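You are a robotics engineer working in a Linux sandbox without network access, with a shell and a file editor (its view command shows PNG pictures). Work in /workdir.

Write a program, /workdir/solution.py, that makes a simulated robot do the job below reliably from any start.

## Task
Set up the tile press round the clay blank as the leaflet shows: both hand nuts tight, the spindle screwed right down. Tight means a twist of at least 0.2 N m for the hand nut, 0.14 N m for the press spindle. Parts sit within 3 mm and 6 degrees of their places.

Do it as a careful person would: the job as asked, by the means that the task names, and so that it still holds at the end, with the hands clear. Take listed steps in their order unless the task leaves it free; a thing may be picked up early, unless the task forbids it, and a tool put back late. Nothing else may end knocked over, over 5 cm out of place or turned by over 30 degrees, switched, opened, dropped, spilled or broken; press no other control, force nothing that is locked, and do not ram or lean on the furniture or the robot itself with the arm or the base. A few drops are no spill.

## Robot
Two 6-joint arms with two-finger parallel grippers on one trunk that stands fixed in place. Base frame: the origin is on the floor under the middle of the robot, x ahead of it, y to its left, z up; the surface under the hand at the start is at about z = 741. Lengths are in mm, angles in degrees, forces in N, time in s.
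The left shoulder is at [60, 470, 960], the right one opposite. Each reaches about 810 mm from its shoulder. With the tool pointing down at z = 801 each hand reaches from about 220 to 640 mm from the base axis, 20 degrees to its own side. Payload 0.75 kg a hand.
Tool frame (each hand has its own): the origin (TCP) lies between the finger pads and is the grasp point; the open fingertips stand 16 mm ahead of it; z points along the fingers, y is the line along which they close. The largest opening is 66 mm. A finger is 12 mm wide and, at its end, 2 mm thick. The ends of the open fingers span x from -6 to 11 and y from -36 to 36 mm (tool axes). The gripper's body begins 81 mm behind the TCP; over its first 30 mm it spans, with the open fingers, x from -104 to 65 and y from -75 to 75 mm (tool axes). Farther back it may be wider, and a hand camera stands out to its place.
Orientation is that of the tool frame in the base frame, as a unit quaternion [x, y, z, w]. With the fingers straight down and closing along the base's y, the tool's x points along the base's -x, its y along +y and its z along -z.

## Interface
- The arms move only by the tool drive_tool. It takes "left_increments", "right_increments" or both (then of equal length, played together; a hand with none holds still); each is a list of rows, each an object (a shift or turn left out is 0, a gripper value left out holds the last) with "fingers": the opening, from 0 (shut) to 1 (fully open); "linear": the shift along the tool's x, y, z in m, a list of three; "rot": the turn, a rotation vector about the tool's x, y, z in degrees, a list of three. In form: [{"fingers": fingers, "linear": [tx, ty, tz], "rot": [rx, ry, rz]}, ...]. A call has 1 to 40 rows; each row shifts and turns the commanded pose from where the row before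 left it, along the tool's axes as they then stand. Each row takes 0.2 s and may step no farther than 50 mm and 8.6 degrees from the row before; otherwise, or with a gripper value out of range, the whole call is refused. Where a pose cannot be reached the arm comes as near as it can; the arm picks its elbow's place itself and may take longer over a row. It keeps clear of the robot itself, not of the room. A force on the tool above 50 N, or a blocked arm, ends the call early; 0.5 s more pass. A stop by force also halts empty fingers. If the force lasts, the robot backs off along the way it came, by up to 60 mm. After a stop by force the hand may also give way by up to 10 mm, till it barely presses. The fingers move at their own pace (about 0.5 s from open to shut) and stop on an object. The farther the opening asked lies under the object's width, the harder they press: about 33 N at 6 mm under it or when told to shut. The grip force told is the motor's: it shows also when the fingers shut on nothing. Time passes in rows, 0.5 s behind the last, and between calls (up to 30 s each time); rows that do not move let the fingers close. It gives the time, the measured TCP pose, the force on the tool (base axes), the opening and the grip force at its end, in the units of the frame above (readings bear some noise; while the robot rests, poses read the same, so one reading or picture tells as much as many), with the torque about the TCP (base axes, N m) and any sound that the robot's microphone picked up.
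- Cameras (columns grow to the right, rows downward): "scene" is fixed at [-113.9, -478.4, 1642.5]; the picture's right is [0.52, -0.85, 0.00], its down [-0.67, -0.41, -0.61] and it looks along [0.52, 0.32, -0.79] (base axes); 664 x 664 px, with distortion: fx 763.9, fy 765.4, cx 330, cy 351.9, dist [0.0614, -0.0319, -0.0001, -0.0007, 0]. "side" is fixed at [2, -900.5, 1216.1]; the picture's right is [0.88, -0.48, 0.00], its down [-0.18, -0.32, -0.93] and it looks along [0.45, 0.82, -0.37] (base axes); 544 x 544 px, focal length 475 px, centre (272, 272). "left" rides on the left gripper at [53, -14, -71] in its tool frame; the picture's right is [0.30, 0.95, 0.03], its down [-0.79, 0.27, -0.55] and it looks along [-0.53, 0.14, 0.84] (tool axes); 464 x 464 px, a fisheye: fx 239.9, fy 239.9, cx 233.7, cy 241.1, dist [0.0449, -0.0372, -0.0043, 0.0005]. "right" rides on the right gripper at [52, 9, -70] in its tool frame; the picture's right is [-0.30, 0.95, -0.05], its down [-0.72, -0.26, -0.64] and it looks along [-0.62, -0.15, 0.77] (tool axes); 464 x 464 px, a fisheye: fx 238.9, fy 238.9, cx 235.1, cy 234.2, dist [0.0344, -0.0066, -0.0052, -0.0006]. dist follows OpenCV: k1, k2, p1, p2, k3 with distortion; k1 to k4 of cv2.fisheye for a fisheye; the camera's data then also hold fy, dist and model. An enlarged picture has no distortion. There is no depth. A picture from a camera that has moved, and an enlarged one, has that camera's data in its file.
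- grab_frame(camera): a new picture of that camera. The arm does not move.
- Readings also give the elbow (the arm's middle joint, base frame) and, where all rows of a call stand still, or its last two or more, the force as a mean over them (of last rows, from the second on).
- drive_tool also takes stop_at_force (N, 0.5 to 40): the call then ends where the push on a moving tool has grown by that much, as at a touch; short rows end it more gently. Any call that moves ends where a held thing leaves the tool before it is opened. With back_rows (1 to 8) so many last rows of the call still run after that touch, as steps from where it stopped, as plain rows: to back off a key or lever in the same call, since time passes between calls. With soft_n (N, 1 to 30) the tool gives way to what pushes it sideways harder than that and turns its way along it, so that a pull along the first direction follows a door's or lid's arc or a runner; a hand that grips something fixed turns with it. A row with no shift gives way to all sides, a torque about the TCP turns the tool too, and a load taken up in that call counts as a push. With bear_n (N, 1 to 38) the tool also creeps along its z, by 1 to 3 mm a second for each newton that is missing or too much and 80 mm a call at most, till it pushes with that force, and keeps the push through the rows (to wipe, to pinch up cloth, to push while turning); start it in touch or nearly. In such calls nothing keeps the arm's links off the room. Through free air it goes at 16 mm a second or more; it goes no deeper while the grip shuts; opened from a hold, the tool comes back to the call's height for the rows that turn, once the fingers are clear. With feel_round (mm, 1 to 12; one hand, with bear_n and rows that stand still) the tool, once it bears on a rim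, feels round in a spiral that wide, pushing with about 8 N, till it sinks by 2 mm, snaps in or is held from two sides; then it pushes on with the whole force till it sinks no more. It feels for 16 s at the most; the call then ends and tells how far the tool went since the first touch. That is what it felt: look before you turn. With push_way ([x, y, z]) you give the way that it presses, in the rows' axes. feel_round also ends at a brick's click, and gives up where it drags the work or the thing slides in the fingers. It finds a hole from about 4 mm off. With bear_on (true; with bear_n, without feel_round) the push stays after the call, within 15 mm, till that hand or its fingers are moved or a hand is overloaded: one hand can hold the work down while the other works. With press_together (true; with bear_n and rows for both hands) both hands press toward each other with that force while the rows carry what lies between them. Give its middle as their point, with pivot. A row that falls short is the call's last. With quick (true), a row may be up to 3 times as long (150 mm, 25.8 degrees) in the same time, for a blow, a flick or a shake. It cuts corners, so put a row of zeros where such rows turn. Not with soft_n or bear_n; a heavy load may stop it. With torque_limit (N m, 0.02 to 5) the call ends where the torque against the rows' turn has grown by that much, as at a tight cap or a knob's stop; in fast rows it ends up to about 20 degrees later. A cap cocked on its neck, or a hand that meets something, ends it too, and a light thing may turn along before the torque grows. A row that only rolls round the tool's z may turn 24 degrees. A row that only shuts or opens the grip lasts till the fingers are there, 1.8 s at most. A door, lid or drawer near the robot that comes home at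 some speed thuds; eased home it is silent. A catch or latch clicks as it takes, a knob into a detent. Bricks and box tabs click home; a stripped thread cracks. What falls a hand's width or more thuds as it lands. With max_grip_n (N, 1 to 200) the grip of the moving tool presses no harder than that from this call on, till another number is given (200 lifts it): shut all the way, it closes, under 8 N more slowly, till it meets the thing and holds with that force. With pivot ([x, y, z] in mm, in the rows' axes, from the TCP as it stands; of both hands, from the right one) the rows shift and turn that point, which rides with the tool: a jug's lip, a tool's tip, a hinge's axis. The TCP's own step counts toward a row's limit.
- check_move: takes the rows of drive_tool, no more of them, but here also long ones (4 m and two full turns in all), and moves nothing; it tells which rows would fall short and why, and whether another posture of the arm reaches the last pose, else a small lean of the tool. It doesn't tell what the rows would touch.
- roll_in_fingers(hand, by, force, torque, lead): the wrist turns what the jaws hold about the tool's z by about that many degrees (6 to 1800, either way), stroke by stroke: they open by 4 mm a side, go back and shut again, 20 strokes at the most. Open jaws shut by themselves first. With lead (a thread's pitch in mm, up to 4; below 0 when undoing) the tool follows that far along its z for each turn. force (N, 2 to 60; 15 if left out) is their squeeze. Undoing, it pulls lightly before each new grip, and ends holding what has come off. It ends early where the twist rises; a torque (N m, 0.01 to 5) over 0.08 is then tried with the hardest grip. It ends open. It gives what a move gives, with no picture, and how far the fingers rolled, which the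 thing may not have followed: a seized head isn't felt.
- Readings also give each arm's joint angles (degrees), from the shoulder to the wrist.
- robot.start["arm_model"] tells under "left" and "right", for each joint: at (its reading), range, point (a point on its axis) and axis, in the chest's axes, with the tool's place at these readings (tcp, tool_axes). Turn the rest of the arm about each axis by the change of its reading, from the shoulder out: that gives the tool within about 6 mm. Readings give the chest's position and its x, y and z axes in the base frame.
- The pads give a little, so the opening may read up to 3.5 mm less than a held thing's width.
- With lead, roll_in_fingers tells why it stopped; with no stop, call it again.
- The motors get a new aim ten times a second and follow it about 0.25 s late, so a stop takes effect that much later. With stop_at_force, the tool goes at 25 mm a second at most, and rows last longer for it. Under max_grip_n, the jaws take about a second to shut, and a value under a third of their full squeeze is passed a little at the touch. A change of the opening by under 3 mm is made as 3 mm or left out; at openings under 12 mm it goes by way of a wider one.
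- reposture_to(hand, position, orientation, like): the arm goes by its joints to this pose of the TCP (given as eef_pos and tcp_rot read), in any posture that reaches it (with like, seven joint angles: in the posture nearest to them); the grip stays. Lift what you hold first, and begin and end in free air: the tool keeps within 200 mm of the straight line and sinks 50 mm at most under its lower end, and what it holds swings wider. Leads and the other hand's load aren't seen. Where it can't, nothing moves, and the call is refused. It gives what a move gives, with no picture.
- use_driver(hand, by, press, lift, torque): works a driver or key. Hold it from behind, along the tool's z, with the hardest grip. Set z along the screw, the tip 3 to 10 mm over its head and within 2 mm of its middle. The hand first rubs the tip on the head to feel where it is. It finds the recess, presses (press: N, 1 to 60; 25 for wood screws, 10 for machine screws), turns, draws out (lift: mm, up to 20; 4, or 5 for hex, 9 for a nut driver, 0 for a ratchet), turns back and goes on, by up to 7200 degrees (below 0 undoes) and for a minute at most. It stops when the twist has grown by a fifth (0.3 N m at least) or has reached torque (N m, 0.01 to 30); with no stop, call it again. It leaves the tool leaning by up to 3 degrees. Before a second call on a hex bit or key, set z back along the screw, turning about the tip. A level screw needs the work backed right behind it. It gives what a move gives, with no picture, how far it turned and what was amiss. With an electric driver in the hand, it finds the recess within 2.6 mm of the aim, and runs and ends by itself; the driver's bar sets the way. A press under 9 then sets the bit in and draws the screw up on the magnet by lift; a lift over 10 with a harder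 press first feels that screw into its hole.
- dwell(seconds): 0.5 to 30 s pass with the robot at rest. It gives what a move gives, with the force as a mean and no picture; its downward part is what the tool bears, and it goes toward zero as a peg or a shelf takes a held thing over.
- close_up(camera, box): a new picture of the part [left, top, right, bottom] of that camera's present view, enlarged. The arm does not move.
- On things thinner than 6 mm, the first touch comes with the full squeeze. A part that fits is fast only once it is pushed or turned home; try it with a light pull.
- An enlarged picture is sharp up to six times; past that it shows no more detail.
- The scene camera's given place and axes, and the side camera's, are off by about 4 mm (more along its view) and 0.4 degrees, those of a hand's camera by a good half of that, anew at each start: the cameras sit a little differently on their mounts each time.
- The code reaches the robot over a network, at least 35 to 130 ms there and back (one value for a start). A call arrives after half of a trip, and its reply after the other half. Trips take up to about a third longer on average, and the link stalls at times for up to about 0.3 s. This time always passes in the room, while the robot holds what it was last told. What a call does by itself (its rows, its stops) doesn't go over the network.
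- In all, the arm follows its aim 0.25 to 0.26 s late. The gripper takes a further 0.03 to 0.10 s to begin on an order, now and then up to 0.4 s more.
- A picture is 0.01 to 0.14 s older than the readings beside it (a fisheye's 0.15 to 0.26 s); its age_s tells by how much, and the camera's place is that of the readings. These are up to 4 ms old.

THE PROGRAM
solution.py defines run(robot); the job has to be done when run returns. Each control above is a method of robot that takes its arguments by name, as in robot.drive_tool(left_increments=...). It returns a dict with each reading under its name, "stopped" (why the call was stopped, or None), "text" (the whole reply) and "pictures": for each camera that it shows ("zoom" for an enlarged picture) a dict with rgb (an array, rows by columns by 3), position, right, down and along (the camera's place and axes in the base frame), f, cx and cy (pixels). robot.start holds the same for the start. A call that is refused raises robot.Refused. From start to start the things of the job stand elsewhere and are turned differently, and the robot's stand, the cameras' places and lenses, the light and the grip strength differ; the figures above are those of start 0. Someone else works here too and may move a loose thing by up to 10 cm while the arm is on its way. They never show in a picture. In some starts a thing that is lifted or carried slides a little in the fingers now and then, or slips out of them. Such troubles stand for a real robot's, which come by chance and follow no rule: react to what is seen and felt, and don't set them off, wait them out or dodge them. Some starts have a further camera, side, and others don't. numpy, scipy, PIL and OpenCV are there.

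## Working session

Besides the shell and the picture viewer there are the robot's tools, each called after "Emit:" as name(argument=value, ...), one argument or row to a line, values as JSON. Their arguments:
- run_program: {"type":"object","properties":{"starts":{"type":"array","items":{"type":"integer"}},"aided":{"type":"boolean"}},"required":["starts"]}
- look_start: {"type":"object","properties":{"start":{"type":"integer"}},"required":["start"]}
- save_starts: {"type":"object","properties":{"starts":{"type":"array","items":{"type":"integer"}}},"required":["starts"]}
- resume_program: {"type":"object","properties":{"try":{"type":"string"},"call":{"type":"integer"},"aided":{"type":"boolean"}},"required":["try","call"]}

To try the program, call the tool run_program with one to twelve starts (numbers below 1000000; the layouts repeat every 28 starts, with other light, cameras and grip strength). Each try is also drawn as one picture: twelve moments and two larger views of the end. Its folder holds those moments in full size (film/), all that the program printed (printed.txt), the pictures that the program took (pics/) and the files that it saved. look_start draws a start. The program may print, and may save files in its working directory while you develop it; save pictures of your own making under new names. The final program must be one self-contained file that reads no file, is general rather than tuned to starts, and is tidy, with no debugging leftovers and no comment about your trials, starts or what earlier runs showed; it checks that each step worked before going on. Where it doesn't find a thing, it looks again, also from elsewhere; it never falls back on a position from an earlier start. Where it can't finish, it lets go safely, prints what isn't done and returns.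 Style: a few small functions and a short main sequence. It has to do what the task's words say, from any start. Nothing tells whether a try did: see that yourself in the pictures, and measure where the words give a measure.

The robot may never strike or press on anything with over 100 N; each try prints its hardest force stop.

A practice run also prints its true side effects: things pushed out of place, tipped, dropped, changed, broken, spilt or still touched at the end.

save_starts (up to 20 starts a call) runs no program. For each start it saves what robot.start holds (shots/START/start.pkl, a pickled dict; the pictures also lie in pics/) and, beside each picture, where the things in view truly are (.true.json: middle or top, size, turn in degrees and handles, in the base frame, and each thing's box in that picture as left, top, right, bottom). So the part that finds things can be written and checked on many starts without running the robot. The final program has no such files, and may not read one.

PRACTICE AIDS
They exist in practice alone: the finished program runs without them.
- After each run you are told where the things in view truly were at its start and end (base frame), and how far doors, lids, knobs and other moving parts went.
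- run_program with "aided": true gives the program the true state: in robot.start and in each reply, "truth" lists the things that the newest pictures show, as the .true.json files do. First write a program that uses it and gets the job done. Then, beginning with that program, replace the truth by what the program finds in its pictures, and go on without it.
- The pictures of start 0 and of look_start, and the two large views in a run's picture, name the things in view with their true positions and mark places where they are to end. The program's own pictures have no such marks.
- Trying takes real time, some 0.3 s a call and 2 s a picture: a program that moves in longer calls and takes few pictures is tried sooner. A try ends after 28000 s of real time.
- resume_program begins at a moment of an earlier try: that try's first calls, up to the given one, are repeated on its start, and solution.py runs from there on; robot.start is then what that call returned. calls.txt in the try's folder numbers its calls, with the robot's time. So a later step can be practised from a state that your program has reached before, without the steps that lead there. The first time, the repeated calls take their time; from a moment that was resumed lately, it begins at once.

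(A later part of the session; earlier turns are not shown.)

```bash
cd /workdir && cat src/30_view.py src/45_parts.py
```

```text
# ---------------------------------------------------------------- pictures

def camera_pose(picture):
    axes = np.array([picture["right"], picture["down"], picture["along"]]).T
    return pose(picture["position"], Rotation.from_matrix(axes).as_matrix())


class View:
    """A picture from a hand's camera, with the state of the arm that took it."""

    def __init__(self, arm, picture):
        self.arm, self.joints, self.opening = arm, arm.joints(), float(arm.value("opening"))
        self.frame = arm.tool() @ arm.mount
        self.rgb, self.size = picture["rgb"], len(picture["rgb"])
        self.focal = np.array([picture["f"], picture.get("fy", picture["f"])])
        self.centre = np.array([picture["cx"], picture["cy"]])
        self.fisheye = picture["dist"] if picture.get("model") == "fisheye" else None
        self.slopes = {}

    @property
    def eye(self):
        return self.frame[:3, 3]

    @property
    def tool(self):
        return self.frame @ inv(self.arm.mount)

    def fingers(self):
        return [s for side in JAWS for s in placed(JAWS[side], self.tool @ shift(y=side * self.opening / 2))]

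    def project(self, points):
        local = (np.atleast_2d(points) - self.eye) @ self.frame[:3, :3]
        gain = 1 / np.maximum(local[..., 2], 1e-3)
        if self.fisheye is not None:
            off = np.hypot(local[..., 0], local[..., 1]) + 1e-9
            angle = np.arctan2(off, local[..., 2])
            gain = angle * np.polyval([*self.fisheye[::-1], 1], np.minimum(angle, 1.2) ** 2) / off
        return local[..., :2] * gain[..., None] * self.focal + self.centre - 0.5

    def contains(self, pixels, border=3):
        inside = np.all((pixels > border) & (pixels < self.size - 1 - border), -1)
        return inside if self.fisheye is None else inside & (norm(pixels - self.centre, axis=-1) < 0.52 * self.size)

    def pixels_per_mm(self, point):
        return self.focal[0] / norm(point - self.eye)

    def open_area(self):
        """The pixels that the fingers leave free."""
        mask = np.ones((self.size, self.size), np.uint8)
        for piece in self.arm.hand(self.opening)[:4]:
            points = apply(self.tool, np.linspace(piece[:, None], piece, 7).reshape(-1, 3))
            cv2.fillConvexPoly(mask, cv2.convexHull(np.clip(self.project(points), -9999, 9999).astype(np.int32)), 0)
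        return cv2.erode(mask, np.ones((11, 11)))

    def colours(self, grid):
        """The colours at a grid of points, and which of them are in sight."""
        pixels = self.project(grid).astype(np.float32)
        seen = self.contains(pixels) & (cv2.remap(self.open_area(), pixels, None, cv2.INTER_NEAREST) > 0)
        return cv2.remap(self.rgb, pixels, None, cv2.INTER_CUBIC), seen & (pixels[..., 1] < 0.8 * self.size)

    def slope(self, blur):
        """Colour gradients along columns and rows, in units of the picture's grain."""
        if blur not in self.slopes:
            image = np.log(cv2.GaussianBlur(self.rgb.astype(np.float32), (0, 0), blur) + 40)
            pair = [cv2.Sobel(image, cv2.CV_32F, *way) / 8 for way in ((1, 0), (0, 1))]
            grain = 1.5 * np.median(norm(pair[0][::3, ::3], axis=2)) + 0.004 / blur
            self.slopes[blur] = [part / grain for part in pair]
        return self.slopes[blur]

    def contrast(self, pixels, normals, blur):
        """Edge strength across the normals at rows of pixels."""
        grid = pixels.astype(np.float32)
        across, down = (cv2.remap(part, grid, None, cv2.INTER_LINEAR) for part in self.slope(blur))
        a, b = normals[:, :1, None].astype(np.float32), normals[:, 1:, None].astype(np.float32)
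        crossing, along = norm(across * a + down * b, axis=2), norm(down * a - across * b, axis=2)
        return np.maximum(crossing - 1.2 * along, 0)

    def outline(self, shape, frame, blockers):
        """Visible edge points of a shape: places, pixels, normals in the picture and weights."""
        points, ways, weights = shape.visible(frame, self.eye, [*blockers, *self.fingers()])
        pixels = self.project(points)
        normals = unit(self.project(points + 0.2 * ways) - pixels)[:, ::-1] * [1, -1]
        keep = self.contains(pixels)
        return points[keep], pixels[keep], normals[keep], weights[keep]


def edge_offsets(view, pixels, normals, reach):
    """For each outline point the way to the likeliest edge along its normal, and that edge's clearness."""
    blur = 1.0 if reach < 8 else 1.6
    steps = np.arange(-np.ceil(reach) - 1, np.ceil(reach) + 2)
    profile = view.contrast(pixels[:, None] + steps[:, None] * normals[:, None], normals, blur)
    before, middle, after = profile[:, :-2], profile[:, 1:-1], profile[:, 2:]
    clear = np.where((middle >= before) & (middle > after), middle ** 2 / (middle ** 2 + 6), 0)
    best = np.arange(len(pixels)), np.argmax(clear * np.exp(-1.5 * (steps[1:-1] / reach) ** 2), 1)
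    peak = 0.5 * (after - before)[best] / np.maximum((2 * middle - before - after)[best], 1e-6)
    return steps[1:-1][best[1]] + np.clip(peak, -0.5, 0.5), clear[best]


def edge_equations(view, shape, frame, blockers, pivot, reach):
    """Normal equations for the nudge about the pivot that lays the shape on the picture's edges."""
    points, pixels, normals, weights = view.outline(shape, frame, blockers)
    if len(points) < 8:
        return np.zeros((6, 6)), np.zeros(6), np.zeros(2)
    offsets, clear = edge_offsets(view, pixels, normals, reach)
    rates = np.stack([((view.project(points + 0.1 * way) - pixels) * normals).sum(1) * 10 for way in (X, Y, Z)], 1)
    rates = np.c_[rates, np.radians(np.cross(points - pivot, rates))]
    trust = weights * clear / (1 + (offsets / (0.35 * reach)) ** 2) ** 2
    weighted = rates.T * trust / (0.5 * reach) ** 2
    return weighted @ rates, weighted @ offsets, np.array([(weights * clear * (abs(offsets) < 2)).sum(), weights.sum()])


def fit(views, members, frame, slack, reach, blockers=(), axes=np.eye(3)):
    """Fits a rigid group of (shape, pose in the group) to the views. Gives its pose and the share of edges found.
    Slack tells how far it may shift along and turn about the axes, reach how far off its edges are sought."""
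    basis = np.kron(np.eye(2), axes)
    start, stiffness = frame, basis / np.square(slack, dtype=float) @ basis.T
    widest = np.clip(reach * views[0].pixels_per_mm(frame[:3, 3]), 4, 40)
    for band in np.r_[np.geomspace(widest, 3, 2 + int(1.5 * np.log(widest))), 3]:
        solids = [placed(shape.solids, frame @ local) for shape, local in members]
        terms = [edge_equations(view, shape, frame @ local, sum(solids[:i] + solids[i + 1:], list(blockers)),
                                frame[:3, 3], band) for view in views for i, (shape, local) in enumerate(members)]
        matrix, vector, (found, total) = (sum(term) for term in zip(*terms))
        frame = nudged(frame, np.linalg.solve(matrix + stiffness, vector + stiffness @ gap(start, frame)))
    return frame, found / (total + 10)


def best_of(fits, lead):
    """The first of these fits, unless another one's score leads by so much."""
    best = max(fits, key=lambda found: found[1])
    return best if best[1] > fits[0][1] + lead else fits[0]


def edges_met(view, shape, frame, shifts, blockers):
    """For each shift of the shape, the share of its outline that lies on edges of the picture."""
    points, _, normals, weights = (values[::len(values) // 120 + 1] for values in view.outline(shape, frame, blockers))
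    if len(points) < 8:
        return np.zeros(len(shifts))
    contrast = view.contrast(view.project(points[:, None] + shifts), normals, 1.6)
    return weights @ (contrast ** 2 / (contrast ** 2 + 20)) / (weights.sum() + 10)


def slide(views, shape, frames, shifts, blockers=()):
    """Of these poses, each tried with all these shifts, the one at which the shape meets the most edges."""
    scores = np.array([sum(edges_met(view, shape, frame, shifts, blockers) for view in views) for frame in frames])
    k, i = np.unravel_index(scores.argmax(), scores.shape)
    return pose(shifts[i]) @ frames[k]


# ---------------------------------------------------------------- the parts (sizes at a scale of 1)

HOLES, POSTS = (-38.0, 38.0), (-75.0, 75.0)
PLATE_TOP, POST_TOP, STUD_TOP, PIN_FOOT, PIN_LENGTH = 20.3, 96.0, 124.5, 7.5, 46.0
PINS_IN_HOLDER = box((-20, 20), [0], [4.5])
PETALS = [((ring(1, corners=12) * [7.3, 3.6] + [12, 0]) @ turn(Z * angle)[:2, :2], 13) for angle in range(0, 360, 45)]
SHAPES = {
    "base": ([(rect(200, 100), 0, PLATE_TOP)] + [(ring(9, x), PLATE_TOP, POST_TOP) for x in POSTS]
             + [(ring(4, x, 16), POST_TOP, STUD_TOP) for x in POSTS], [(ring(4.2, x), PLATE_TOP) for x in HOLES]),
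    "crossbar": ([(rect(190, 32), 0, 15.3), (ring(12), 15.3, 19)], [(ring(6.4), 19)] + [(ring(4.7, x), 15.3) for x in POSTS]),
    "punch": ([(rect(45.2, 45.2), 0, 9.6), (ring(11), 9.6, 28)],),
    "mould": ([(rect(100, 56), 0, 20)], [(rect(46.8, 46.8), 20)] + [(ring(4.65, x), 20) for x in HOLES],
              [(rect(27, 56, x), 0, 20) for x in (-36.5, 36.5)] + [(rect(46, 5, 0, y), 0, 20) for y in (-25.5, 25.5)]),
    "pin holder": ([(rect(80, 44), 0, 20)], [(ring(5.2, x), 20) for x in (-20, 20)]),
    "clay": ([(rect(43, 43), 0, 11)],),
    "spindle holder": ([(rect(70, 70), 0, 40)],),
    "die": ([(rect(100, 56), 0, 9), (rect(45, 45), 9, 13)], PETALS + [(ring(4.65, x), 9) for x in HOLES]),
    "spindle": ([(ring(3, corners=16), 0, 4.6), (ring(5.7, corners=96), 4.6, 41.5), (ring(9.3), 41.5, 46.3), (ring(6.7), 46.3, 65),
                 (ring(24.4), 65, 79)],),
    "nut": ([(ring(9), 0, 2.5), (ring(15, corners=8), 2.5, 16)], [(ring(4.35), 16)]),
    "pin": ([(ring(4, corners=20), 0.4, 44.8), (ring(2.9, corners=20), 45.2, PIN_LENGTH)],),
}
# Against the table's colour, as logarithms: brightness, red less green, green less blue; then their spreads.
TEAL, WOOD = ((-0.75, -0.35, -0.1), (0.35, 0.15, 0.2)), ((-0.5, 0.19, 0.3), (0.35, 0.1, 0.25))
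BLACK = (-1.3, 0, -0.06), (0.5, 0.12, 0.15)
COLOURS = {"base": TEAL, "crossbar": TEAL, "pin holder": WOOD, "spindle holder": WOOD, "nut": BLACK, "spindle": BLACK,
           "punch": ((-1, 0.92, 0.1), (0.4, 0.28, 0.5)), "clay": ((-0.5, 0.42, 0.15), (0.3, 0.16, 0.25)),
           "die": ((-0.08, 0.03, 0.11), (0.3, 0.08, 0.12)), "mould": ((-0.32, 0, -0.07), (0.32, 0.08, 0.11))}
# The ways in which a part may lie, as turns about its y axis; the usual one comes first.
RESTS = {"spindle": (73,), "spindle holder": (0, 90), "pin": (90, 0), "nut": (0, 90, 180), "clay": (0, 90), "punch": (0, 35, 123)}
# How many ways round its z axis a part looks the same.
FOLDS = {"clay": 4, "punch": 4, "spindle holder": 4, "nut": 8, "spindle": 24, "pin": 12}
# Where the fingers take a part: x and z on it, the pose of that spot from the fingertips, its width, the ways round,
# and whether that grip is firm enough to put the part into the press.
ROUND, BOTH_WAYS, CROSSWISE = range(0, 360, 15), (0, 180), (90, 270)
ASKEW = [way + angle for way in BOTH_WAYS for angle in range(-45, 46, 15)]
GRIPS = {
    "pin": [(0, 28, shift(), 8, ROUND[::2], True), (0, 39, shift(), 8, BOTH_WAYS, False)]
    + [(0, 23, shift(x, 0, -1) @ spin(90, X), PIN_LENGTH, ROUND, False) for x in (-3.5, 3.5)],
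    "clay": [(0, 3.8, shift(), 43, ROUND[::6], True)],
    "punch": [(0, 18, shift(z=-3), 22, ROUND, True)],
    "crossbar": [(0, 6, shift(), 32, BOTH_WAYS, True)] + [(0, 7, spin(cant, X), 32, BOTH_WAYS, False) for cant in (-13, 13)],
    "die": [(0, 3.5, shift(x), 56, BOTH_WAYS, True) for x in (0, 8)] + [(0, 9.3, shift(), 45, CROSSWISE, False)],
    "mould": [(0, 7, shift(x), 56, BOTH_WAYS, True) for x in (0, 8)] + [(x, 10, shift(), 27, CROSSWISE, False) for x in (-36.5, 36.5)],
    "nut": [(0, 7, shift(-3.5), 27.7, ROUND[::3], True)],
    "base": [(x, 54, shift(z=-22), 18, ROUND, False) for x in POSTS],
    "spindle": [(0, 71, shift(-2, 0, -3), 48, ASKEW, True), (0, 32, shift(z=-4), 11, ASKEW, False)],
}
SQUEEZE = {"clay": 4.0}


class Part:
    """A thing on the table. Once it is in the press, place is its pose in the base's frame.
    Nests are poses in a hole or on a stud into which it may fall by itself; misses are places where a hand failed to take it."""

    def __init__(self, kind, scale, frame=None):
        self.kind, self.scale, self.frame, self.place = kind, scale, frame, None
        self.nests, self.misses, self.known_grasps = {}, [], None
        self.shape = Shape(scale, *SHAPES[kind])
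        self.alone = [(self.shape, np.eye(4))]
        self.twins = [spin(angle) for angle in range(0, 360, 360 // FOLDS.get(kind, 2))]
        self.rests = [self.lying(spin(angle, Y)) for angle in RESTS.get(kind, (0,))]

    def lying(self, axes):
        """The pose with these axes that has the middle over the origin and the lowest point at height 0."""
        return shift(*-apply(axes, self.shape.middle)[:2], -apply(axes, self.shape.points)[:, 2].min()) @ axes

    def may_rest(self):
        """The ways in which it may be laid down: the one nearest to how it is turned now, and the more usual ones."""
        return self.rests[:np.argmax([rest[2, :3] @ self.frame[2, :3] for rest in self.rests]) + 1]

    @property
    def middle(self):
        return apply(self.frame, self.shape.middle)

    @property
    def points(self):
        return apply(self.frame, self.shape.points)

    @property
    def solids(self):
        return placed(self.shape.solids, self.frame)

    def grasps(self, arm):
        """The tool's poses, in the part's frame, in which the hand can take it; the width and firmness of each."""
        if self.known_grasps is None:
            found, attitudes = [], np.array([np.eye(4)] + self.rests)
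            for x, z, spot, width, yaws, firm in GRIPS[self.kind]:
                hand, pinch = arm.hand_points(width * self.scale + 9), TIP @ spot
                for yaw, lean in product(yaws, range(-180, 180, 5) if spot[2, 2] > 0.5 else BOTH_WAYS):
                    corner = Z * 4.8 * abs(np.sin(np.radians(lean))) * (spot[2, 3] == 0)
                    frame = pose(self.scale * (X * x + Z * z) + corner) @ spin(yaw) @ spin(lean, Y) @ DOWN @ inv(pinch)
                    if (attitudes @ frame)[:, 2, 2].min() < -0.45:
                        room = distance(apply(frame, hand), self.shape.solids)
                        found += [(frame, width * self.scale, firm)] * all(room > 0.04 * (TIP[2, 3] - hand[:, 2]))
            self.known_grasps = [np.array(column) for column in zip(*found)]
        return self.known_grasps
```

```bash
cd /workdir && cat src/40_arm.py src/50_calibrate.py
```

```text
# ---------------------------------------------------------------- arms

UPPER_ARM, FOREARM, HAND = np.array([59.55, 0, 300]), 300.0, 199.7
LOW_STOP = np.array([-175, -104, 22, -175, 8, -175]) + 2.0
HIGH_STOP = np.array([175, 70, 155, 175, 126, 175]) - 2.0
DOWN = spin(180, Y)
TIP = shift(4.4, 0, 16.3)
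WIDE_OPEN = 66.0
FINGER = np.r_[box((-0.4, 9.2), (0, 1.8), [16.4]), box((-19.6, 19.6), (5.4, 22), [-38])]
JAW = [FINGER, box((-24, 25), (6, 23), (-38, -81))]
JAWS = {side: [hull(piece * [1, side, 1]) for piece in JAW] for side in (1, -1)}
PALM = [np.r_[box((-19, 19), (-75, 75), (-81, -105)), box((-33, 33), (-75, 75), (-92, -100))],
        box((-35, 28), (-30, 30), (-100, -225)), box((-108, -35), (-26, 26), (-96, -145))]


def forward(joints):
    """The tool's pose, from the shoulder."""
    upper = turn(Z * joints[0]) @ turn(Y * joints[1])
    lower = upper @ turn(Y * joints[2])
    axes = lower @ turn(Z * joints[3]) @ turn(Y * joints[4]) @ turn(Z * joints[5])
    return pose(upper @ UPPER_ARM + lower[:, 2] * FOREARM + axes[:, 2] * HAND, axes)


def backward(frames):
    """The joint angles for tool poses given from the shoulder, whatever their stops."""
    wrist, upper = frames[..., :3, 3] - frames[..., :3, 2] * HAND, norm(UPPER_ARM)
    span = np.clip(norm(wrist, axis=-1), 10, upper + FOREARM - 1e-3)
    crank, waist = np.arctan2(UPPER_ARM[0], UPPER_ARM[2]), np.arctan2(wrist[..., 1], wrist[..., 0])
    lift = np.arccos(unit(wrist)[..., 2]) - np.arccos((upper ** 2 + span ** 2 - FOREARM ** 2) / (2 * upper * span))
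    bend = np.arccos((span ** 2 - upper ** 2 - FOREARM ** 2) / (2 * upper * FOREARM))
    axes = Rotation.from_euler("YZ", -np.stack([lift + bend, waist], -1)).as_matrix() @ frames[..., :3, :3]
    return np.degrees(np.stack([waist, lift - crank, bend + crank, np.arctan2(axes[..., 1, 2], axes[..., 0, 2]),
                                np.arccos(np.clip(axes[..., 2, 2], -1, 1)),
                                np.arctan2(axes[..., 2, 1], -axes[..., 2, 0])], -1))


def rows_between(start, goal):
    """Rows of drive_tool that lead from one commanded pose to another."""
    step = gap(goal, start)
    count = int(max(norm(step[:3]) / 48, norm(step[3:]) / 8.4)) + 1
    frames = [between(start, goal, k / count) for k in range(count + 1)]
    moves = [inv(a) @ b for a, b in zip(frames, frames[1:])]
    return [{"linear": (move[:3, 3] / 1000).tolist(), "rot": turn_vector(move).tolist()} for move in moves]


def straight(start, goal, pace):
    """The poses on a straight way at so many mm a row."""
    count = int(max(norm(gap(goal, start)[:3]) / pace, norm(gap(goal, start)[3:]) / 6)) + 1
    return [between(start, goal, k / count) for k in range(1, count + 1)]


def drag(joints, ways):
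    """By how much friction makes each joint's reading differ from its command, given the way it last went."""
    reach = norm(forward(joints)[:2, 3])
    return np.where(ways > 0, [-0.12, -0.4, -0.2, -0.1, -0.15, -0.12], [0.12, 0.0025 * reach, 0.3, 0.1, 0.15, 0.12])


class Trouble(Exception):
    """A step did not work. Astray are further things that have to be found anew."""

    def __init__(self, why, *astray):
        super().__init__(why)
        self.astray = astray


class Stopped(Trouble):
    """The robot ended a move early."""


class Lost(Exception):
    """The job cannot go on."""


class Arm:
    """One arm. Poses are true ones: the readings, corrected by trim (joints, shoulder's place, camera's turn)."""

    def __init__(self, robot, side):
        self.robot, self.side, self.reply, self.rested = robot, side, robot.start, False
        self.sign = 1 if side == "left" else -1
        self.shoulder = np.add(robot.start["chest position"], robot.start["arm_model"][side]["point"][1])
        self.lens = robot.start["pictures"][side]
        self.aim = self.reading()
        self.bracket = inv(self.aim) @ camera_pose(self.lens)
        self.trim, self.ways = np.zeros(12), np.ones(6)
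        self.calibrated, self.load, self.hold, self.barred = False, None, None, []

    @property
    def mount(self):
        """The camera's pose in the tool's frame."""
        return pose(axes=turn(self.trim[9:])) @ self.bracket

    def value(self, name):
        return np.array(self.reply[f"{self.side}_{name}"])

    def reading(self):
        return pose(self.value("eef_pos"), Rotation.from_quat(self.value("tcp_rot")).as_matrix())

    def joints(self, read=None):
        return backward(pose(-self.shoulder) @ (self.reading() if read is None else read))

    def tool(self, joints=None):
        joints = self.joints() if joints is None else joints
        return pose(self.shoulder + self.trim[6:9]) @ forward(joints + self.trim[:6])

    def solve(self, frames):
        """The joint readings at which the tool has these poses."""
        return backward(pose(-self.shoulder - self.trim[6:9]) @ frames) - self.trim[:6]

    def leeway(self, frames):
        """How many degrees the joints stay off their stops at these poses."""
        joints = self.solve(frames)
        return np.minimum(joints + np.minimum(self.trim[:6], 0) - LOW_STOP, HIGH_STOP - joints).min(-1)

    def hand(self, opening):
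        """The corners of the hand's convex pieces, in the tool's frame."""
        jaws = [(piece + Y * opening / 2) * [1, side, 1] for piece in JAW for side in (1, -1)]
        return jaws + PALM + [apply(self.mount, box((-9, 9), (-9, 9), (-17, -1)))]

    def hand_points(self, opening):
        return np.vstack([skin(piece, 6 if k < 2 else 11) for k, piece in enumerate(self.hand(opening))])

    def send(self, rows, aim, **options):
        """Plays rows that end at the commanded pose aim."""
        self.rested = False
        for first in range(0, len(rows), 40):
            self.reply = self.robot.drive_tool(**{f"{self.side}_increments": rows[first:first + 40]}, **options)
            if self.reply["stopped"]:
                self.aim = self.reading()
                raise Stopped(f"the {self.side} arm was stopped: {self.reply['stopped']}")
        self.aim = aim
        DEBUG.get("trace", lambda *a: None)(self, rows)  #DEV

    def follow(self, frames, **options):
        """Goes through these poses, commanding each joint ahead by its lag."""
        rows, aim, joints = [], self.aim, self.joints()
        for frame in frames:
            before, joints = joints, self.solve(self.within_reach(frame))
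            self.ways = np.where(abs(joints - before) > 0.05, np.sign(joints - before), self.ways)
            ahead = self.command(joints)
            rows, aim = rows + rows_between(aim, ahead), ahead
        self.send(rows, aim, **options)

    def command(self, joints):
        return pose(self.shoulder) @ forward(joints - drag(joints, self.ways))

    def within_reach(self, frame):
        """The pose, drawn towards the shoulder as far as the arm's length needs."""
        inward = unit((self.shoulder - apply(frame, -Z * HAND)) * [1, 1, 0])
        for step in range(0, 100, 2):
            if self.leeway(pose(inward * step) @ frame) > -1.5:
                return pose(inward * step) @ frame
        raise Trouble(f"the {self.side} arm cannot reach {frame[:3, 3].round()}")

    def route(self, start, goal):
        """The poses on a way by the joints, one for each row."""
        ends = self.solve(start), self.solve(goal)
        frames = [self.tool(joints) for joints in np.linspace(*ends, 13)]
        rows = 12 * max(max(norm(gap(b, a)[:3]) / 36, norm(gap(b, a)[3:]) / 7.5) for a, b in zip(frames, frames[1:]))
        return [self.tool(joints) for joints in np.linspace(*ends, int(rows) + 2)]

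    def go(self, frames, trust=1.0):
        """A move through free air, from which the arm learns how far it comes to rest off its command."""
        self.follow(frames)
        self.aim = between(self.aim, self.command(self.joints()), trust)

    def line(self, goal, pace=15.0, **options):
        self.follow(straight(self.tool(), goal, pace), **options)

    def rise(self, height, pace=8.0):
        self.go(straight(self.tool(), shift(z=height) @ self.tool(), pace))

    def descent(self, goal, height):
        """A way straight down to a pose from at least this height: shorter moves stick and jump."""
        top = shift(z=max(height, self.tool()[2, 3] - goal[2, 3] - 6)) @ goal
        return straight(self.tool(), top, 10) + straight(top, goal, 4.5)

    def lower(self, goal, tolerance):
        """Comes down to a pose through free air, and does so again while the fingertips land too far off."""
        for count in range(10):
            self.go(self.descent(goal, 12), max(0.7 * 0.7 ** count, 0.35))
            miss = norm(gap(goal @ TIP, self.tool() @ TIP)[:3] * [1, 1, 0.5])
            log("   lower", gap(goal @ TIP, self.tool() @ TIP))  #DEV
            if miss < tolerance + 0.12 * count or (count > 0 and miss > 7):
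                break
        if miss > 7:
            self.barred.append(goal)
            raise Trouble(f"the {self.side} arm does not get to {goal[:3, 3].round()}")

    def bear(self, force, seconds=0.2, **options):
        """Presses straight down with this force. Tells whether feeling round, if asked for, found a hole."""
        with suppress(Stopped):
            self.send([{} for _ in range(round(seconds * 5))], self.aim, bear_n=force, push_way=(-self.tool()[2, :3]).tolist(), **options)
        self.aim = self.reading()
        return "sank" in str(self.reply["stopped"])

    def roll(self, angle, pace=22.5, **options):
        """Turns the hand about its own axis, clockwise as seen from the wrist. Tells whether it went all the way."""
        count = int(np.ceil(abs(angle) / pace))
        with suppress(Stopped):
            self.send([{"rot": [0, 0, float(angle) / count]} for _ in range(count)], self.aim @ spin(angle), **options)
            return True
        return False

    def grip(self, opening, force=200):
        self.send([{"fingers": min(1.0, float(opening) / WIDE_OPEN)}], self.aim, max_grip_n=force)
        return float(self.value("opening"))

    def look(self, points=None):
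        """A picture from the hand's camera: the whole of it, or the part round these points."""
        if not self.rested:
            self.reply, self.rested = self.robot.dwell(seconds=0.5), True
        if points is None:
            return View(self, self.robot.grab_frame(camera=self.side)["pictures"][self.side])
        wide = View(self, self.lens)
        pixels = np.clip(wide.project(points), 0, wide.size)
        half = int(np.clip(np.ptp(pixels, axis=0).max() / 2 + 1, wide.size / 11, wide.size / 2))
        x, y = (int(c) for c in np.clip((pixels.min(0) + pixels.max(0)) / 2, half, wide.size - half))
        reply = self.robot.close_up(camera=self.side, box=[x - half, y - half, x + half, y + half])
        return View(self, reply["pictures"]["zoom"])

    def rest_pose(self):
        return self.tool(np.array([10.0 * self.sign, -30, 120, 0, 90, 0]))


# ---------------------------------------------------------------- calibration

NOMINAL_TABLE = 741.0
FINGERTIPS = box((0, 10), (-40, 40), (-10, 20))
FINGER_EDGES = [((-0.43, -0.16, 16.07), (-22.46, 5.91, -46.05)), ((-0.43, -0.16, 16.07), (9.23, 0, 16.67)),
                ((9.23, 0, 16.67), (23.57, 8.07, -58.96)), ((8.94, 1.78, 16.76), (15.84, 15.89, -16.5))]


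class OpenFingers:
    """The edges of the open fingers, to be fitted like a shape."""

    def __init__(self, opening):
        self.solids = []
        self.edges = np.vstack([edge_samples(*((np.array(ends) + Y * opening / 2) * [1, side, 1]), Z, Z)
                                for ends in FINGER_EDGES for side in (1, -1)])

    def visible(self, frame, eye, blockers):
        return apply(frame, self.edges[:, :3]), self.edges[:, 3:6] @ frame[:3, :3].T, self.edges[:, 13]


def calibrate_camera(view):
    """Finds where the camera truly sits on its hand, from the fingers in its picture."""
    fingers, shifts = OpenFingers(view.opening), box(np.arange(-7, 7.1, 0.7), np.arange(-7, 7.1, 0.7), range(-10, 11))
    rough = slide([view], fingers, [view.tool], shifts @ view.tool[:3, :3].T)
    found, score = fit([view], [(fingers, np.eye(4))], rough, [2, 2, 2, 0.02, 0.02, 0.02], 1.5)
    if score > 0.4:
        view.arm.bracket = pose(gap(inv(found) @ view.frame, view.arm.mount)[:3]) @ view.arm.bracket
    return score > 0.4


def ground_grid(low, high, step, z):
    xs, ys = np.meshgrid(np.arange(low[0], high[0], step), np.arange(low[1], high[1], step), indexing="ij")
    return np.stack([xs, ys, np.full(xs.shape, float(z))], -1)


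def landmarks(view):
    """Distinct spots on the table: where they seem to lie, their rays in the camera's axes and their looks."""
    low = np.maximum(view.eye[:2] - 380, (180, -520))
    grid = ground_grid(low, np.minimum(view.eye[:2] + 380, (900, 700)), 1, NOMINAL_TABLE + 8)
    rgb, seen = view.colours(grid)
    grey = np.log(rgb.mean(2, dtype=np.float32) + 20)
    grey = np.clip(150 + 190 * np.arcsinh(4 * (grey - cv2.blur(grey, (71, 71)))) / 3, 0, 255).astype(np.uint8)
    seen = cv2.erode((seen & (unit(view.eye - grid)[..., 2] > 0.6)).astype(np.uint8), np.ones((13, 13)))
    spots, looks = cv2.SIFT_create(1200, contrastThreshold=0.025).detectAndCompute(grey, seen)
    places = at_height(np.reshape([spot.pt[::-1] for spot in spots], (-1, 2)) + low - 0.25, grid[0, 0, 2])
    return places, unit(places - view.eye) @ view.frame[:3, :3], np.array([spot.angle for spot in spots]), looks


def shared_rays(first, second):
    """The rays of the landmarks that two views share."""
    (places, rays, angles, looks), (other_places, other_rays, other_angles, other_looks) = first, second
    if min(len(places), len(other_places)) < 8:
        return np.zeros((0, 6))
    unlike = cdist(looks, other_looks)
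    unlike[(cdist(places, other_places) > 120) | (np.cos(np.radians(angles[:, None] - other_angles)) < 0.9)] = 999
    ranked = np.sort(unlike, 1)
    mine = np.flatnonzero((ranked[:, 0] < 0.85 * ranked[:, 1]) & (ranked[:, 0] < 330))
    theirs = unlike.argmin(1)[mine]
    if len(mine) < 8:
        return np.zeros((0, 6))
    agree = cv2.estimateAffine2D(places[mine, :2], other_places[theirs, :2], ransacReprojThreshold=7)[1].ravel() > 0
    return np.c_[rays[mine], other_rays[theirs]][agree & (agree.sum() >= 7)]


def ray_meetings(frames, pairs, rays):
    """By how much each pair of rays misses, and where they come nearest."""
    eyes = frames[pairs, :3, 3]
    a, b = (np.einsum("nij,nj->ni", frames[pairs[:, k], :3, :3], rays[:, 3 * k:3 * k + 3]) for k in (0, 1))
    normal, baseline = np.cross(a, b), eyes[:, 1] - eyes[:, 0]
    depth = (np.cross(baseline, b) * normal).sum(1) / (normal ** 2).sum(1)
    return (baseline * unit(normal)).sum(1), eyes[:, 0] + a * depth[:, None]


def calibrate_arms(arms, views):
    """Trims the joints' offsets till the views agree. Gives the table's rough height."""
    for view in views:
        view.frame = view.arm.tool(view.joints) @ view.arm.mount
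    marks = [landmarks(view) for view in views]
    shared = {(i, j): shared_rays(marks[i], marks[j]) for i in range(len(views)) for j in range(i)
              if norm(views[i].eye - views[j].eye) > 40}
    pairs, rays = np.array([pair for pair in shared for _ in shared[pair]]), np.vstack(list(shared.values()))
    if len(rays) < 60:
        raise Trouble("the cameras show too little to calibrate the arms by")

    def frames(trims):
        for arm, trim in zip(arms, trims.reshape(2, -1)):
            arm.trim = trim
        return np.array([view.arm.tool(view.joints) @ view.arm.mount for view in views])

    trims, stiffness = np.zeros(24), np.diag(1 / np.tile([2] * 6 + [2] * 3 + [0.25] * 3, 2) ** 2)
    for scale in (20, 10, 6, 4, 2, 1.5, 1, 1, 1):
        miss, places = ray_meetings(frames(trims), pairs, rays)
        rates = np.array([ray_meetings(frames(trims + step), pairs, rays)[0] - miss for step in np.eye(24) / 1e3]) * 1e3
        weighted = rates * 0.25 / (scale ** 2 + miss ** 2)
        trims = trims - np.linalg.solve(weighted @ rates.T + stiffness, weighted @ miss + stiffness @ trims)
    for view, frame in zip(views, frames(trims)):
        view.frame = frame
    DEBUG.update(miss=miss, pairs=pairs)  #DEV
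    levels = NOMINAL_TABLE + np.arange(-16, 16.1, 0.5)
    return levels[np.exp(-((places[abs(miss) < 1.5, 2:] - levels) / 2.5) ** 2).sum(0).argmax()]
```

```bash
cd /workdir && cat src/60_detect.py src/65_pins.py
```

```text
# ---------------------------------------------------------------- finding things

CORNER, FAR_CORNER, CELL = np.array([140.0, -620.0]), np.array([860.0, 680.0]), 2.0
GROUND = ground_grid(CORNER, FAR_CORNER, CELL, 0)
FLAT_SLACK = (10, 10, 1.5, 0.3, 0.3, 10)


def cells(points):
    """The index into a map of the ground for each point."""
    index = ((points[..., :2] - CORNER) / CELL + 0.5).astype(np.int32)
    return np.clip(index[..., 0], 0, GROUND.shape[0] - 1), np.clip(index[..., 1], 0, GROUND.shape[1] - 1)


def footprint(points):
    corners = cv2.convexHull(np.stack(cells(points)[::-1], -1))
    return cv2.fillConvexPoly(np.zeros(GROUND.shape[:2], np.uint8), corners, 1) > 0


def grown(area, margin):
    disc = cv2.getStructuringElement(cv2.MORPH_ELLIPSE, (2 * int(margin / CELL) + 1,) * 2)
    return cv2.dilate(area.astype(np.float32), disc).astype(area.dtype)


def top_view(views, z):
    """The views joined into one from above, sharp at this height, in colours relative to the table's."""
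    grid, total, weights = GROUND + Z * z, np.full(GROUND.shape, -5e-7), 1e-7
    for view in views:
        rgb, seen = view.colours(grid)
        colours, steep = np.log(rgb + np.float32(8)), unit(view.eye - grid)[..., 2]
        below = colours[seen & (steep > 0.65) & (abs(grid[..., 0] - 450) < 200) & (abs(grid[..., 1] - 80) < 420)]
        if len(below) > 500:
            table = np.median(below[below[:, 2] >= np.median(below[:, 2])], 0)
            weight = (steep ** 12 * cv2.blur(np.float32(~grown(~seen, 10)), (7, 7)))[..., None]
            total, weights = total + (colours - table) * weight, weights + weight
    return np.float32(total / weights @ np.array([[1 / 3, 1, 0], [1 / 3, -1, 1], [1 / 3, 0, -1]]))


def edge_maps(top):
    """For eight directions of an edge, how clearly the top view shows one."""
    down, across = (cv2.Sobel(top, cv2.CV_32F, *way) / 8 for way in ((0, 1), (1, 0)))
    for angle in np.radians(np.arange(8, dtype=np.float32) * 22.5):
        c, s = np.cos(angle), np.sin(angle)
        strength = np.maximum(norm(across * c - down * s, axis=2) - norm(down * c + across * s, axis=2), 0)
        yield cv2.blur(cv2.dilate(strength ** 2 / (strength ** 2 + 0.025 ** 2), np.ones((3, 3))), (3, 3))


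def pattern_mean(maps, offsets):
    """For each cell, the mean of the maps' values, each taken at its offset from that cell."""
    return sum(np.roll(values, -np.round(offset[:2] / CELL).astype(int), (0, 1)) for values, offset in zip(maps, offsets)) / len(offsets)


def proposals(part, rest, views, table, allowed):
    """The poses at which the part, lying this way, best matches the top view, each with its match in colour."""
    level = np.median(part.shape.visible(rest, Z * 1e4)[0][:, 2])
    top, (colour, spread) = top_view(views, table + level), COLOURS[part.kind]
    edges, alike = list(edge_maps(top)), np.float32(np.exp(-0.5 * (((top - colour) / spread) ** 2).sum(2)))
    bulk = skin(max(part.shape.pieces, key=lambda piece: ConvexHull(piece).volume), 6)
    inner = apply(rest, 0.75 * bulk + 0.25 * bulk.mean(0))[::len(bulk) // 30 + 1]
    upright = abs(rest[2, 2]) > 0.99
    angles = np.arange(0, 360 / len(part.twins) if upright else 360, min(10, 700 / np.ptp(part.shape.points)))
    scores, hues = [], []
    for angle in angles:
        points, ways, _ = part.shape.visible(spin(angle) @ rest, Z * 1e4)
        use = np.flatnonzero((abs(ways[:, 2]) < 0.7) & (abs(points[:, 2] - level) < 25))
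        use = use[::len(use) // 90 + 1]
        outline = pattern_mean([edges[round(heading(way) / 22.5) % 8] for way in ways[use]], points[use])
        hues.append(pattern_mean(repeat(alike), apply(spin(angle), inner)))
        scores.append(hues[-1] * outline ** 2 * allowed)
    scores = np.array(scores)
    for _ in range(4 if upright else 12):
        k, *cell = np.unravel_index(scores.argmax(), scores.shape)
        yield pose(GROUND[tuple(cell)] + Z * table) @ spin(angles[k]) @ rest, hues[k][tuple(cell)]
        similar = np.cos(np.radians(angles - angles[k])) > (-2 if upright else 0.9)
        scores[similar[:, None, None] & (norm(GROUND - GROUND[tuple(cell)], axis=2) < 16)] = 0


def facing(views, point, count=4):
    """The views that show this point best."""
    seen = [v for v in views if v.contains(v.project(point), 25)[0] and not hidden(point[None], v.eye, v.fingers(), -3)[0]]
    return sorted(seen, key=lambda view: norm(view.eye - point))[:count]


def settle_on_table(part, views, frame, reach, blockers=()):
    """The pose of a part that lies on the table within reach of this pose, and the share of its edges found."""
    centre, steps = pose(apply(frame, part.shape.middle)), np.linspace(-reach, reach, 19)
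    turned = [centre @ spin(k * 120 / np.ptp(part.shape.points)) @ inv(centre) @ frame for k in range(-2, 3)]
    frame = slide(views, part.shape, turned, box(steps, steps, [0]), blockers)
    return fit(views, part.alone, frame, FLAT_SLACK, 3, blockers)


def table_area(top):
    """Where the table is: within the long straight edges at which the darker floor ends."""
    area, slope = np.ones(GROUND.shape[:2], bool), np.stack(np.gradient(cv2.blur(top[..., 0], (3, 3))), -1)
    for inward in (0, 90):
        rises = []
        for angle in np.arange(inward - 20, inward + 20, 0.5):
            normal = turn(Z * angle)[:, 0]
            depth = np.int32((GROUND @ normal + 1200) / CELL)
            rise = np.bincount(depth.ravel(), (np.clip(slope @ normal[:2], -0.1, 0.1) * np.clip(2 * top[..., 0] + 2.2, 0, 1)).ravel())
            rises.append((rise.max(), depth > rise.argmax()))
        rise, inside = max(rises, key=lambda found: found[0])
        DEBUG[inward] = rise  #DEV
        area &= inside | (rise < 4)
    return area


def come_to_rest(part, frame, surface):
    """The pose, raised and tipped so that the part's middle is as low as this map of heights allows."""
    points, centre = apply(frame, part.shape.points), pose(apply(frame, part.shape.middle))
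    x, y, _ = (points - centre[:3, 3]).T
    rise, *slopes = linprog([1, 0, 0], np.c_[-np.ones(len(x)), -y, x], points[:, 2] - surface[cells(points)],
                            bounds=[(None, None), (-0.8, 0.8), (-0.8, 0.8)]).x
    return nudged(centre, np.r_[0, 0, rise, np.degrees(np.arctan(slopes)), 0]) @ inv(centre) @ frame


def settle_on_things(part, views, frame, surface, blockers):
    """The pose of a part that lies on or against other things near this pose, and the share of its edges found."""
    steps = np.linspace(-8, 8, 9)
    guesses = [come_to_rest(part, pose(step) @ frame, surface) for step in box((-5, 5), (-5, 5), [0])]
    return fit(views, part.alone, slide(views, part.shape, guesses, box(steps, steps, steps), blockers), (8, 8, 8, 4, 4, 8), 5, blockers)


def wrong_face(part, view, frame):
    """Whether a nut in this pose would show its bright steel boss where the picture doesn't, or the other way round."""
    if part.kind != "nut" or abs(frame[2, 2]) < 0.7:
        return False
    rings = [at_height(ring(radius), 16 * (frame[2, 2] > 0)) for radius in (6.7, 11.5)]
    inner, outer = view.colours(apply(frame, part.scale * np.array(rings)))[0].mean((1, 2))
    DEBUG["boss"] = inner, outer  #DEV
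    return (inner > 1.25 * outer + 4) != (frame[2, 2] < 0)


def detect(part, rest, views, table, allowed, others, surface=None):
    """The likeliest pose of a part that lies this way within the allowed area, and how sure it is.
    It is sought on the table, or on a surface that is given as a map of heights."""
    blockers, best = [solid for other in others for solid in other.solids], (rest, 0.0)
    taken = np.any([footprint(other.points) for other in others], 0)
    level, allowed = (table, allowed & ~taken) if surface is None else (table + 15, allowed & grown(surface > table, 80))
    for frame, hue in proposals(part, rest, views, level, allowed):
        near = facing(views, apply(frame, part.shape.middle))
        if near:
            frame, score = (settle_on_table(part, near, frame, 9, blockers) if surface is None
                            else settle_on_things(part, near, frame, surface, blockers))
            room = allowed[cells(apply(frame, part.shape.middle))] and distance(apply(frame, part.shape.points), blockers).min() > -4
            if room and not wrong_face(part, near[0], frame):
                DEBUG.setdefault("cand", []).append((part.kind, frame, score, hue, DEBUG.get("boss")))  #DEV
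                best = max(best, (frame, score * min(1.0, 2 * hue) - 0.08 * (surface is not None)), key=lambda found: found[1])
    return best


def measure_scale(parts, views):
    """The parts' true scale and the table's height, from where the parts seem to be in each view."""
    sights = []
    for part in parts:
        found = [(*fit([view], part.alone, part.frame, (20, 20, 20, 0.3, 0.3, 3), 8), view.eye) for view in views]
        found = sorted(found, key=lambda item: -item[1] / norm(item[2] - part.middle))[:6]
        sights.append([(eye, frame[:3, 3] - eye) for frame, _, eye in found])
    eyes, rays = np.moveaxis(sights, 2, 0)
    ratios = np.arange(0.9, 1.1, 0.001)
    places = eyes + ratios[:, None, None, None] * rays
    best = norm(places - np.median(places, 2, keepdims=True), axis=3).sum((1, 2)).argmin()
    DEBUG["scale"] = places[best][0], 0  #DEV
    return parts[0].scale * ratios[best], np.median(places[best, ..., 2])


# ---------------------------------------------------------------- finding a fallen pin
# A pin mirrors any colour. It is told by its streaks: parallel edges of its own length that no known part explains.

ALONG_A_PIN = [box((x - 4, x, x + 4), (-3, 0, 3), [0]) for x in (-13, 0, 13)]
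BESIDE_A_PIN = [box((-35, -31, 31, 35), (-3, 0, 3), [0]), box(range(-16, 17, 8), (-15, 15), [0])]


def unexplained(view, known):
    """The pixels away from the edges of known parts and off their slim, shiny pieces."""
    mask = np.ones((view.size, view.size), np.uint8)
    for part in known:
        frame = fit([view], part.alone, part.frame, (2, 2, 1, 0.3, 0.3, 1), 4)[0]
        points, ways, _ = part.shape.visible(frame, view.eye)
        cv2.polylines(mask, np.int32(view.project(points[:, None] + ways[:, None] * [[-2], [2]]).round()), False, 0, 5)
        for piece in part.shape.pieces:
            if np.ptp(piece[:, 0]) < 20:
                cv2.fillConvexPoly(mask, cv2.convexHull(np.int32(view.project(apply(frame, piece)))), 0)
    return mask


def streaks(views, masks, z, angles):
    """For each direction, how clearly the views show a thin light or dark line at this height, within their masks."""
    grid, total, weights = GROUND + Z * z, np.zeros((len(angles), *GROUND.shape[:2]), np.float32), 0.05
    for view, mask in zip(views, masks):
        rgb, seen = view.colours(grid)
        fresh = ~grown(~seen | (cv2.remap(mask, np.float32(view.project(grid)), None, cv2.INTER_NEAREST) == 0), 2)
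        weight = np.float32(unit(view.eye - grid)[..., 2] ** 8 * grown(fresh, 2))
        down, across = np.gradient(np.log(rgb.mean(2, dtype=np.float32) + 30))
        for k, angle in enumerate(np.radians(angles, dtype=np.float32)):
            c, s = np.cos(angle), np.sin(angle)
            slope, askew = (across * c - down * s) * fresh, abs(down * c + across * s)
            line = np.maximum(np.minimum(grown(slope - askew, 4), grown(-slope - askew, 4)), 0)
            total[k] += weight * line ** 2 / (line ** 2 + 0.08 ** 2)
        weights = weights + weight
    return total / weights


def pin_proposals(part, views, known, surface, allowed):
    """The poses at which a pin seems to lie on this map of heights, each with the clearness of its streaks."""
    masks, angles = [unexplained(view, known) for view in views], np.arange(0, 180, 10)
    scores, table = np.zeros((len(angles), *allowed.shape)), surface.min()
    for level in table + np.arange(0, 41, 10):
        borne = allowed & (surface < level + 6) & (grown(surface, 22) > level - 6)
        for k, lines in enumerate(streaks(views, masks, level + 4, angles)):
            along, beside = ([pattern_mean(repeat(lines), apply(spin(angles[k]), points)) for points in pattern]
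                             for pattern in (ALONG_A_PIN, BESIDE_A_PIN))
            scores[k] = np.maximum(scores[k], (np.min(along, 0) - beside[0] - beside[1] / 2) * borne)
    for _ in range(5):
        k, *cell = np.unravel_index(scores.argmax(), scores.shape)
        yield pose(GROUND[tuple(cell)] + Z * table) @ spin(angles[k]) @ part.rests[0], scores.max()
        scores[:, norm(GROUND - GROUND[tuple(cell)], axis=2) < 20] = 0


def lying_pins(part, views, known, surface, allowed):
    """The poses at which a pin may lie that has fallen from where it was onto this map of heights, and how sure each is."""
    blockers = [solid for other in known for solid in other.solids]
    for frame, clear in pin_proposals(part, views, known, surface, allowed):
        near = facing(views, apply(frame, part.shape.middle))
        if near:
            for reach in (6, 2):
                frame, score = settle_on_table(part, near, come_to_rest(part, frame, surface), reach, blockers)
            DEBUG.setdefault("cand", []).append((frame, clear, score))  #DEV
            yield come_to_rest(part, frame, surface), clear + 0.4 * score - norm(gap(frame, part.frame)[:2]) / 1500


def standing_pin(part, views, surface):
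    """The likeliest pose of a pin that has landed on its end, under where it was."""
    feet = (GROUND + Z * surface[..., None])[norm((GROUND - part.middle)[..., :2], axis=2) < 36]
    return slide(views, part.shape, [pose(feet.mean(0))], feet - feet.mean(0))


def empty_hole(views, frame):
    """Whether the views show a black hole where a pin would stand in this pose."""
    mouths = [view.colours(apply(frame, ground_grid((-9, -9), (10, 10), 1, 14)))[0].mean(2) for view in facing(views, frame[:3, 3])]
    return sum(cv2.blur(grey, (5, 5))[6:13, 6:13].min() / (np.median(grey) + 1) - 0.3 for grey in mouths) < 0
```

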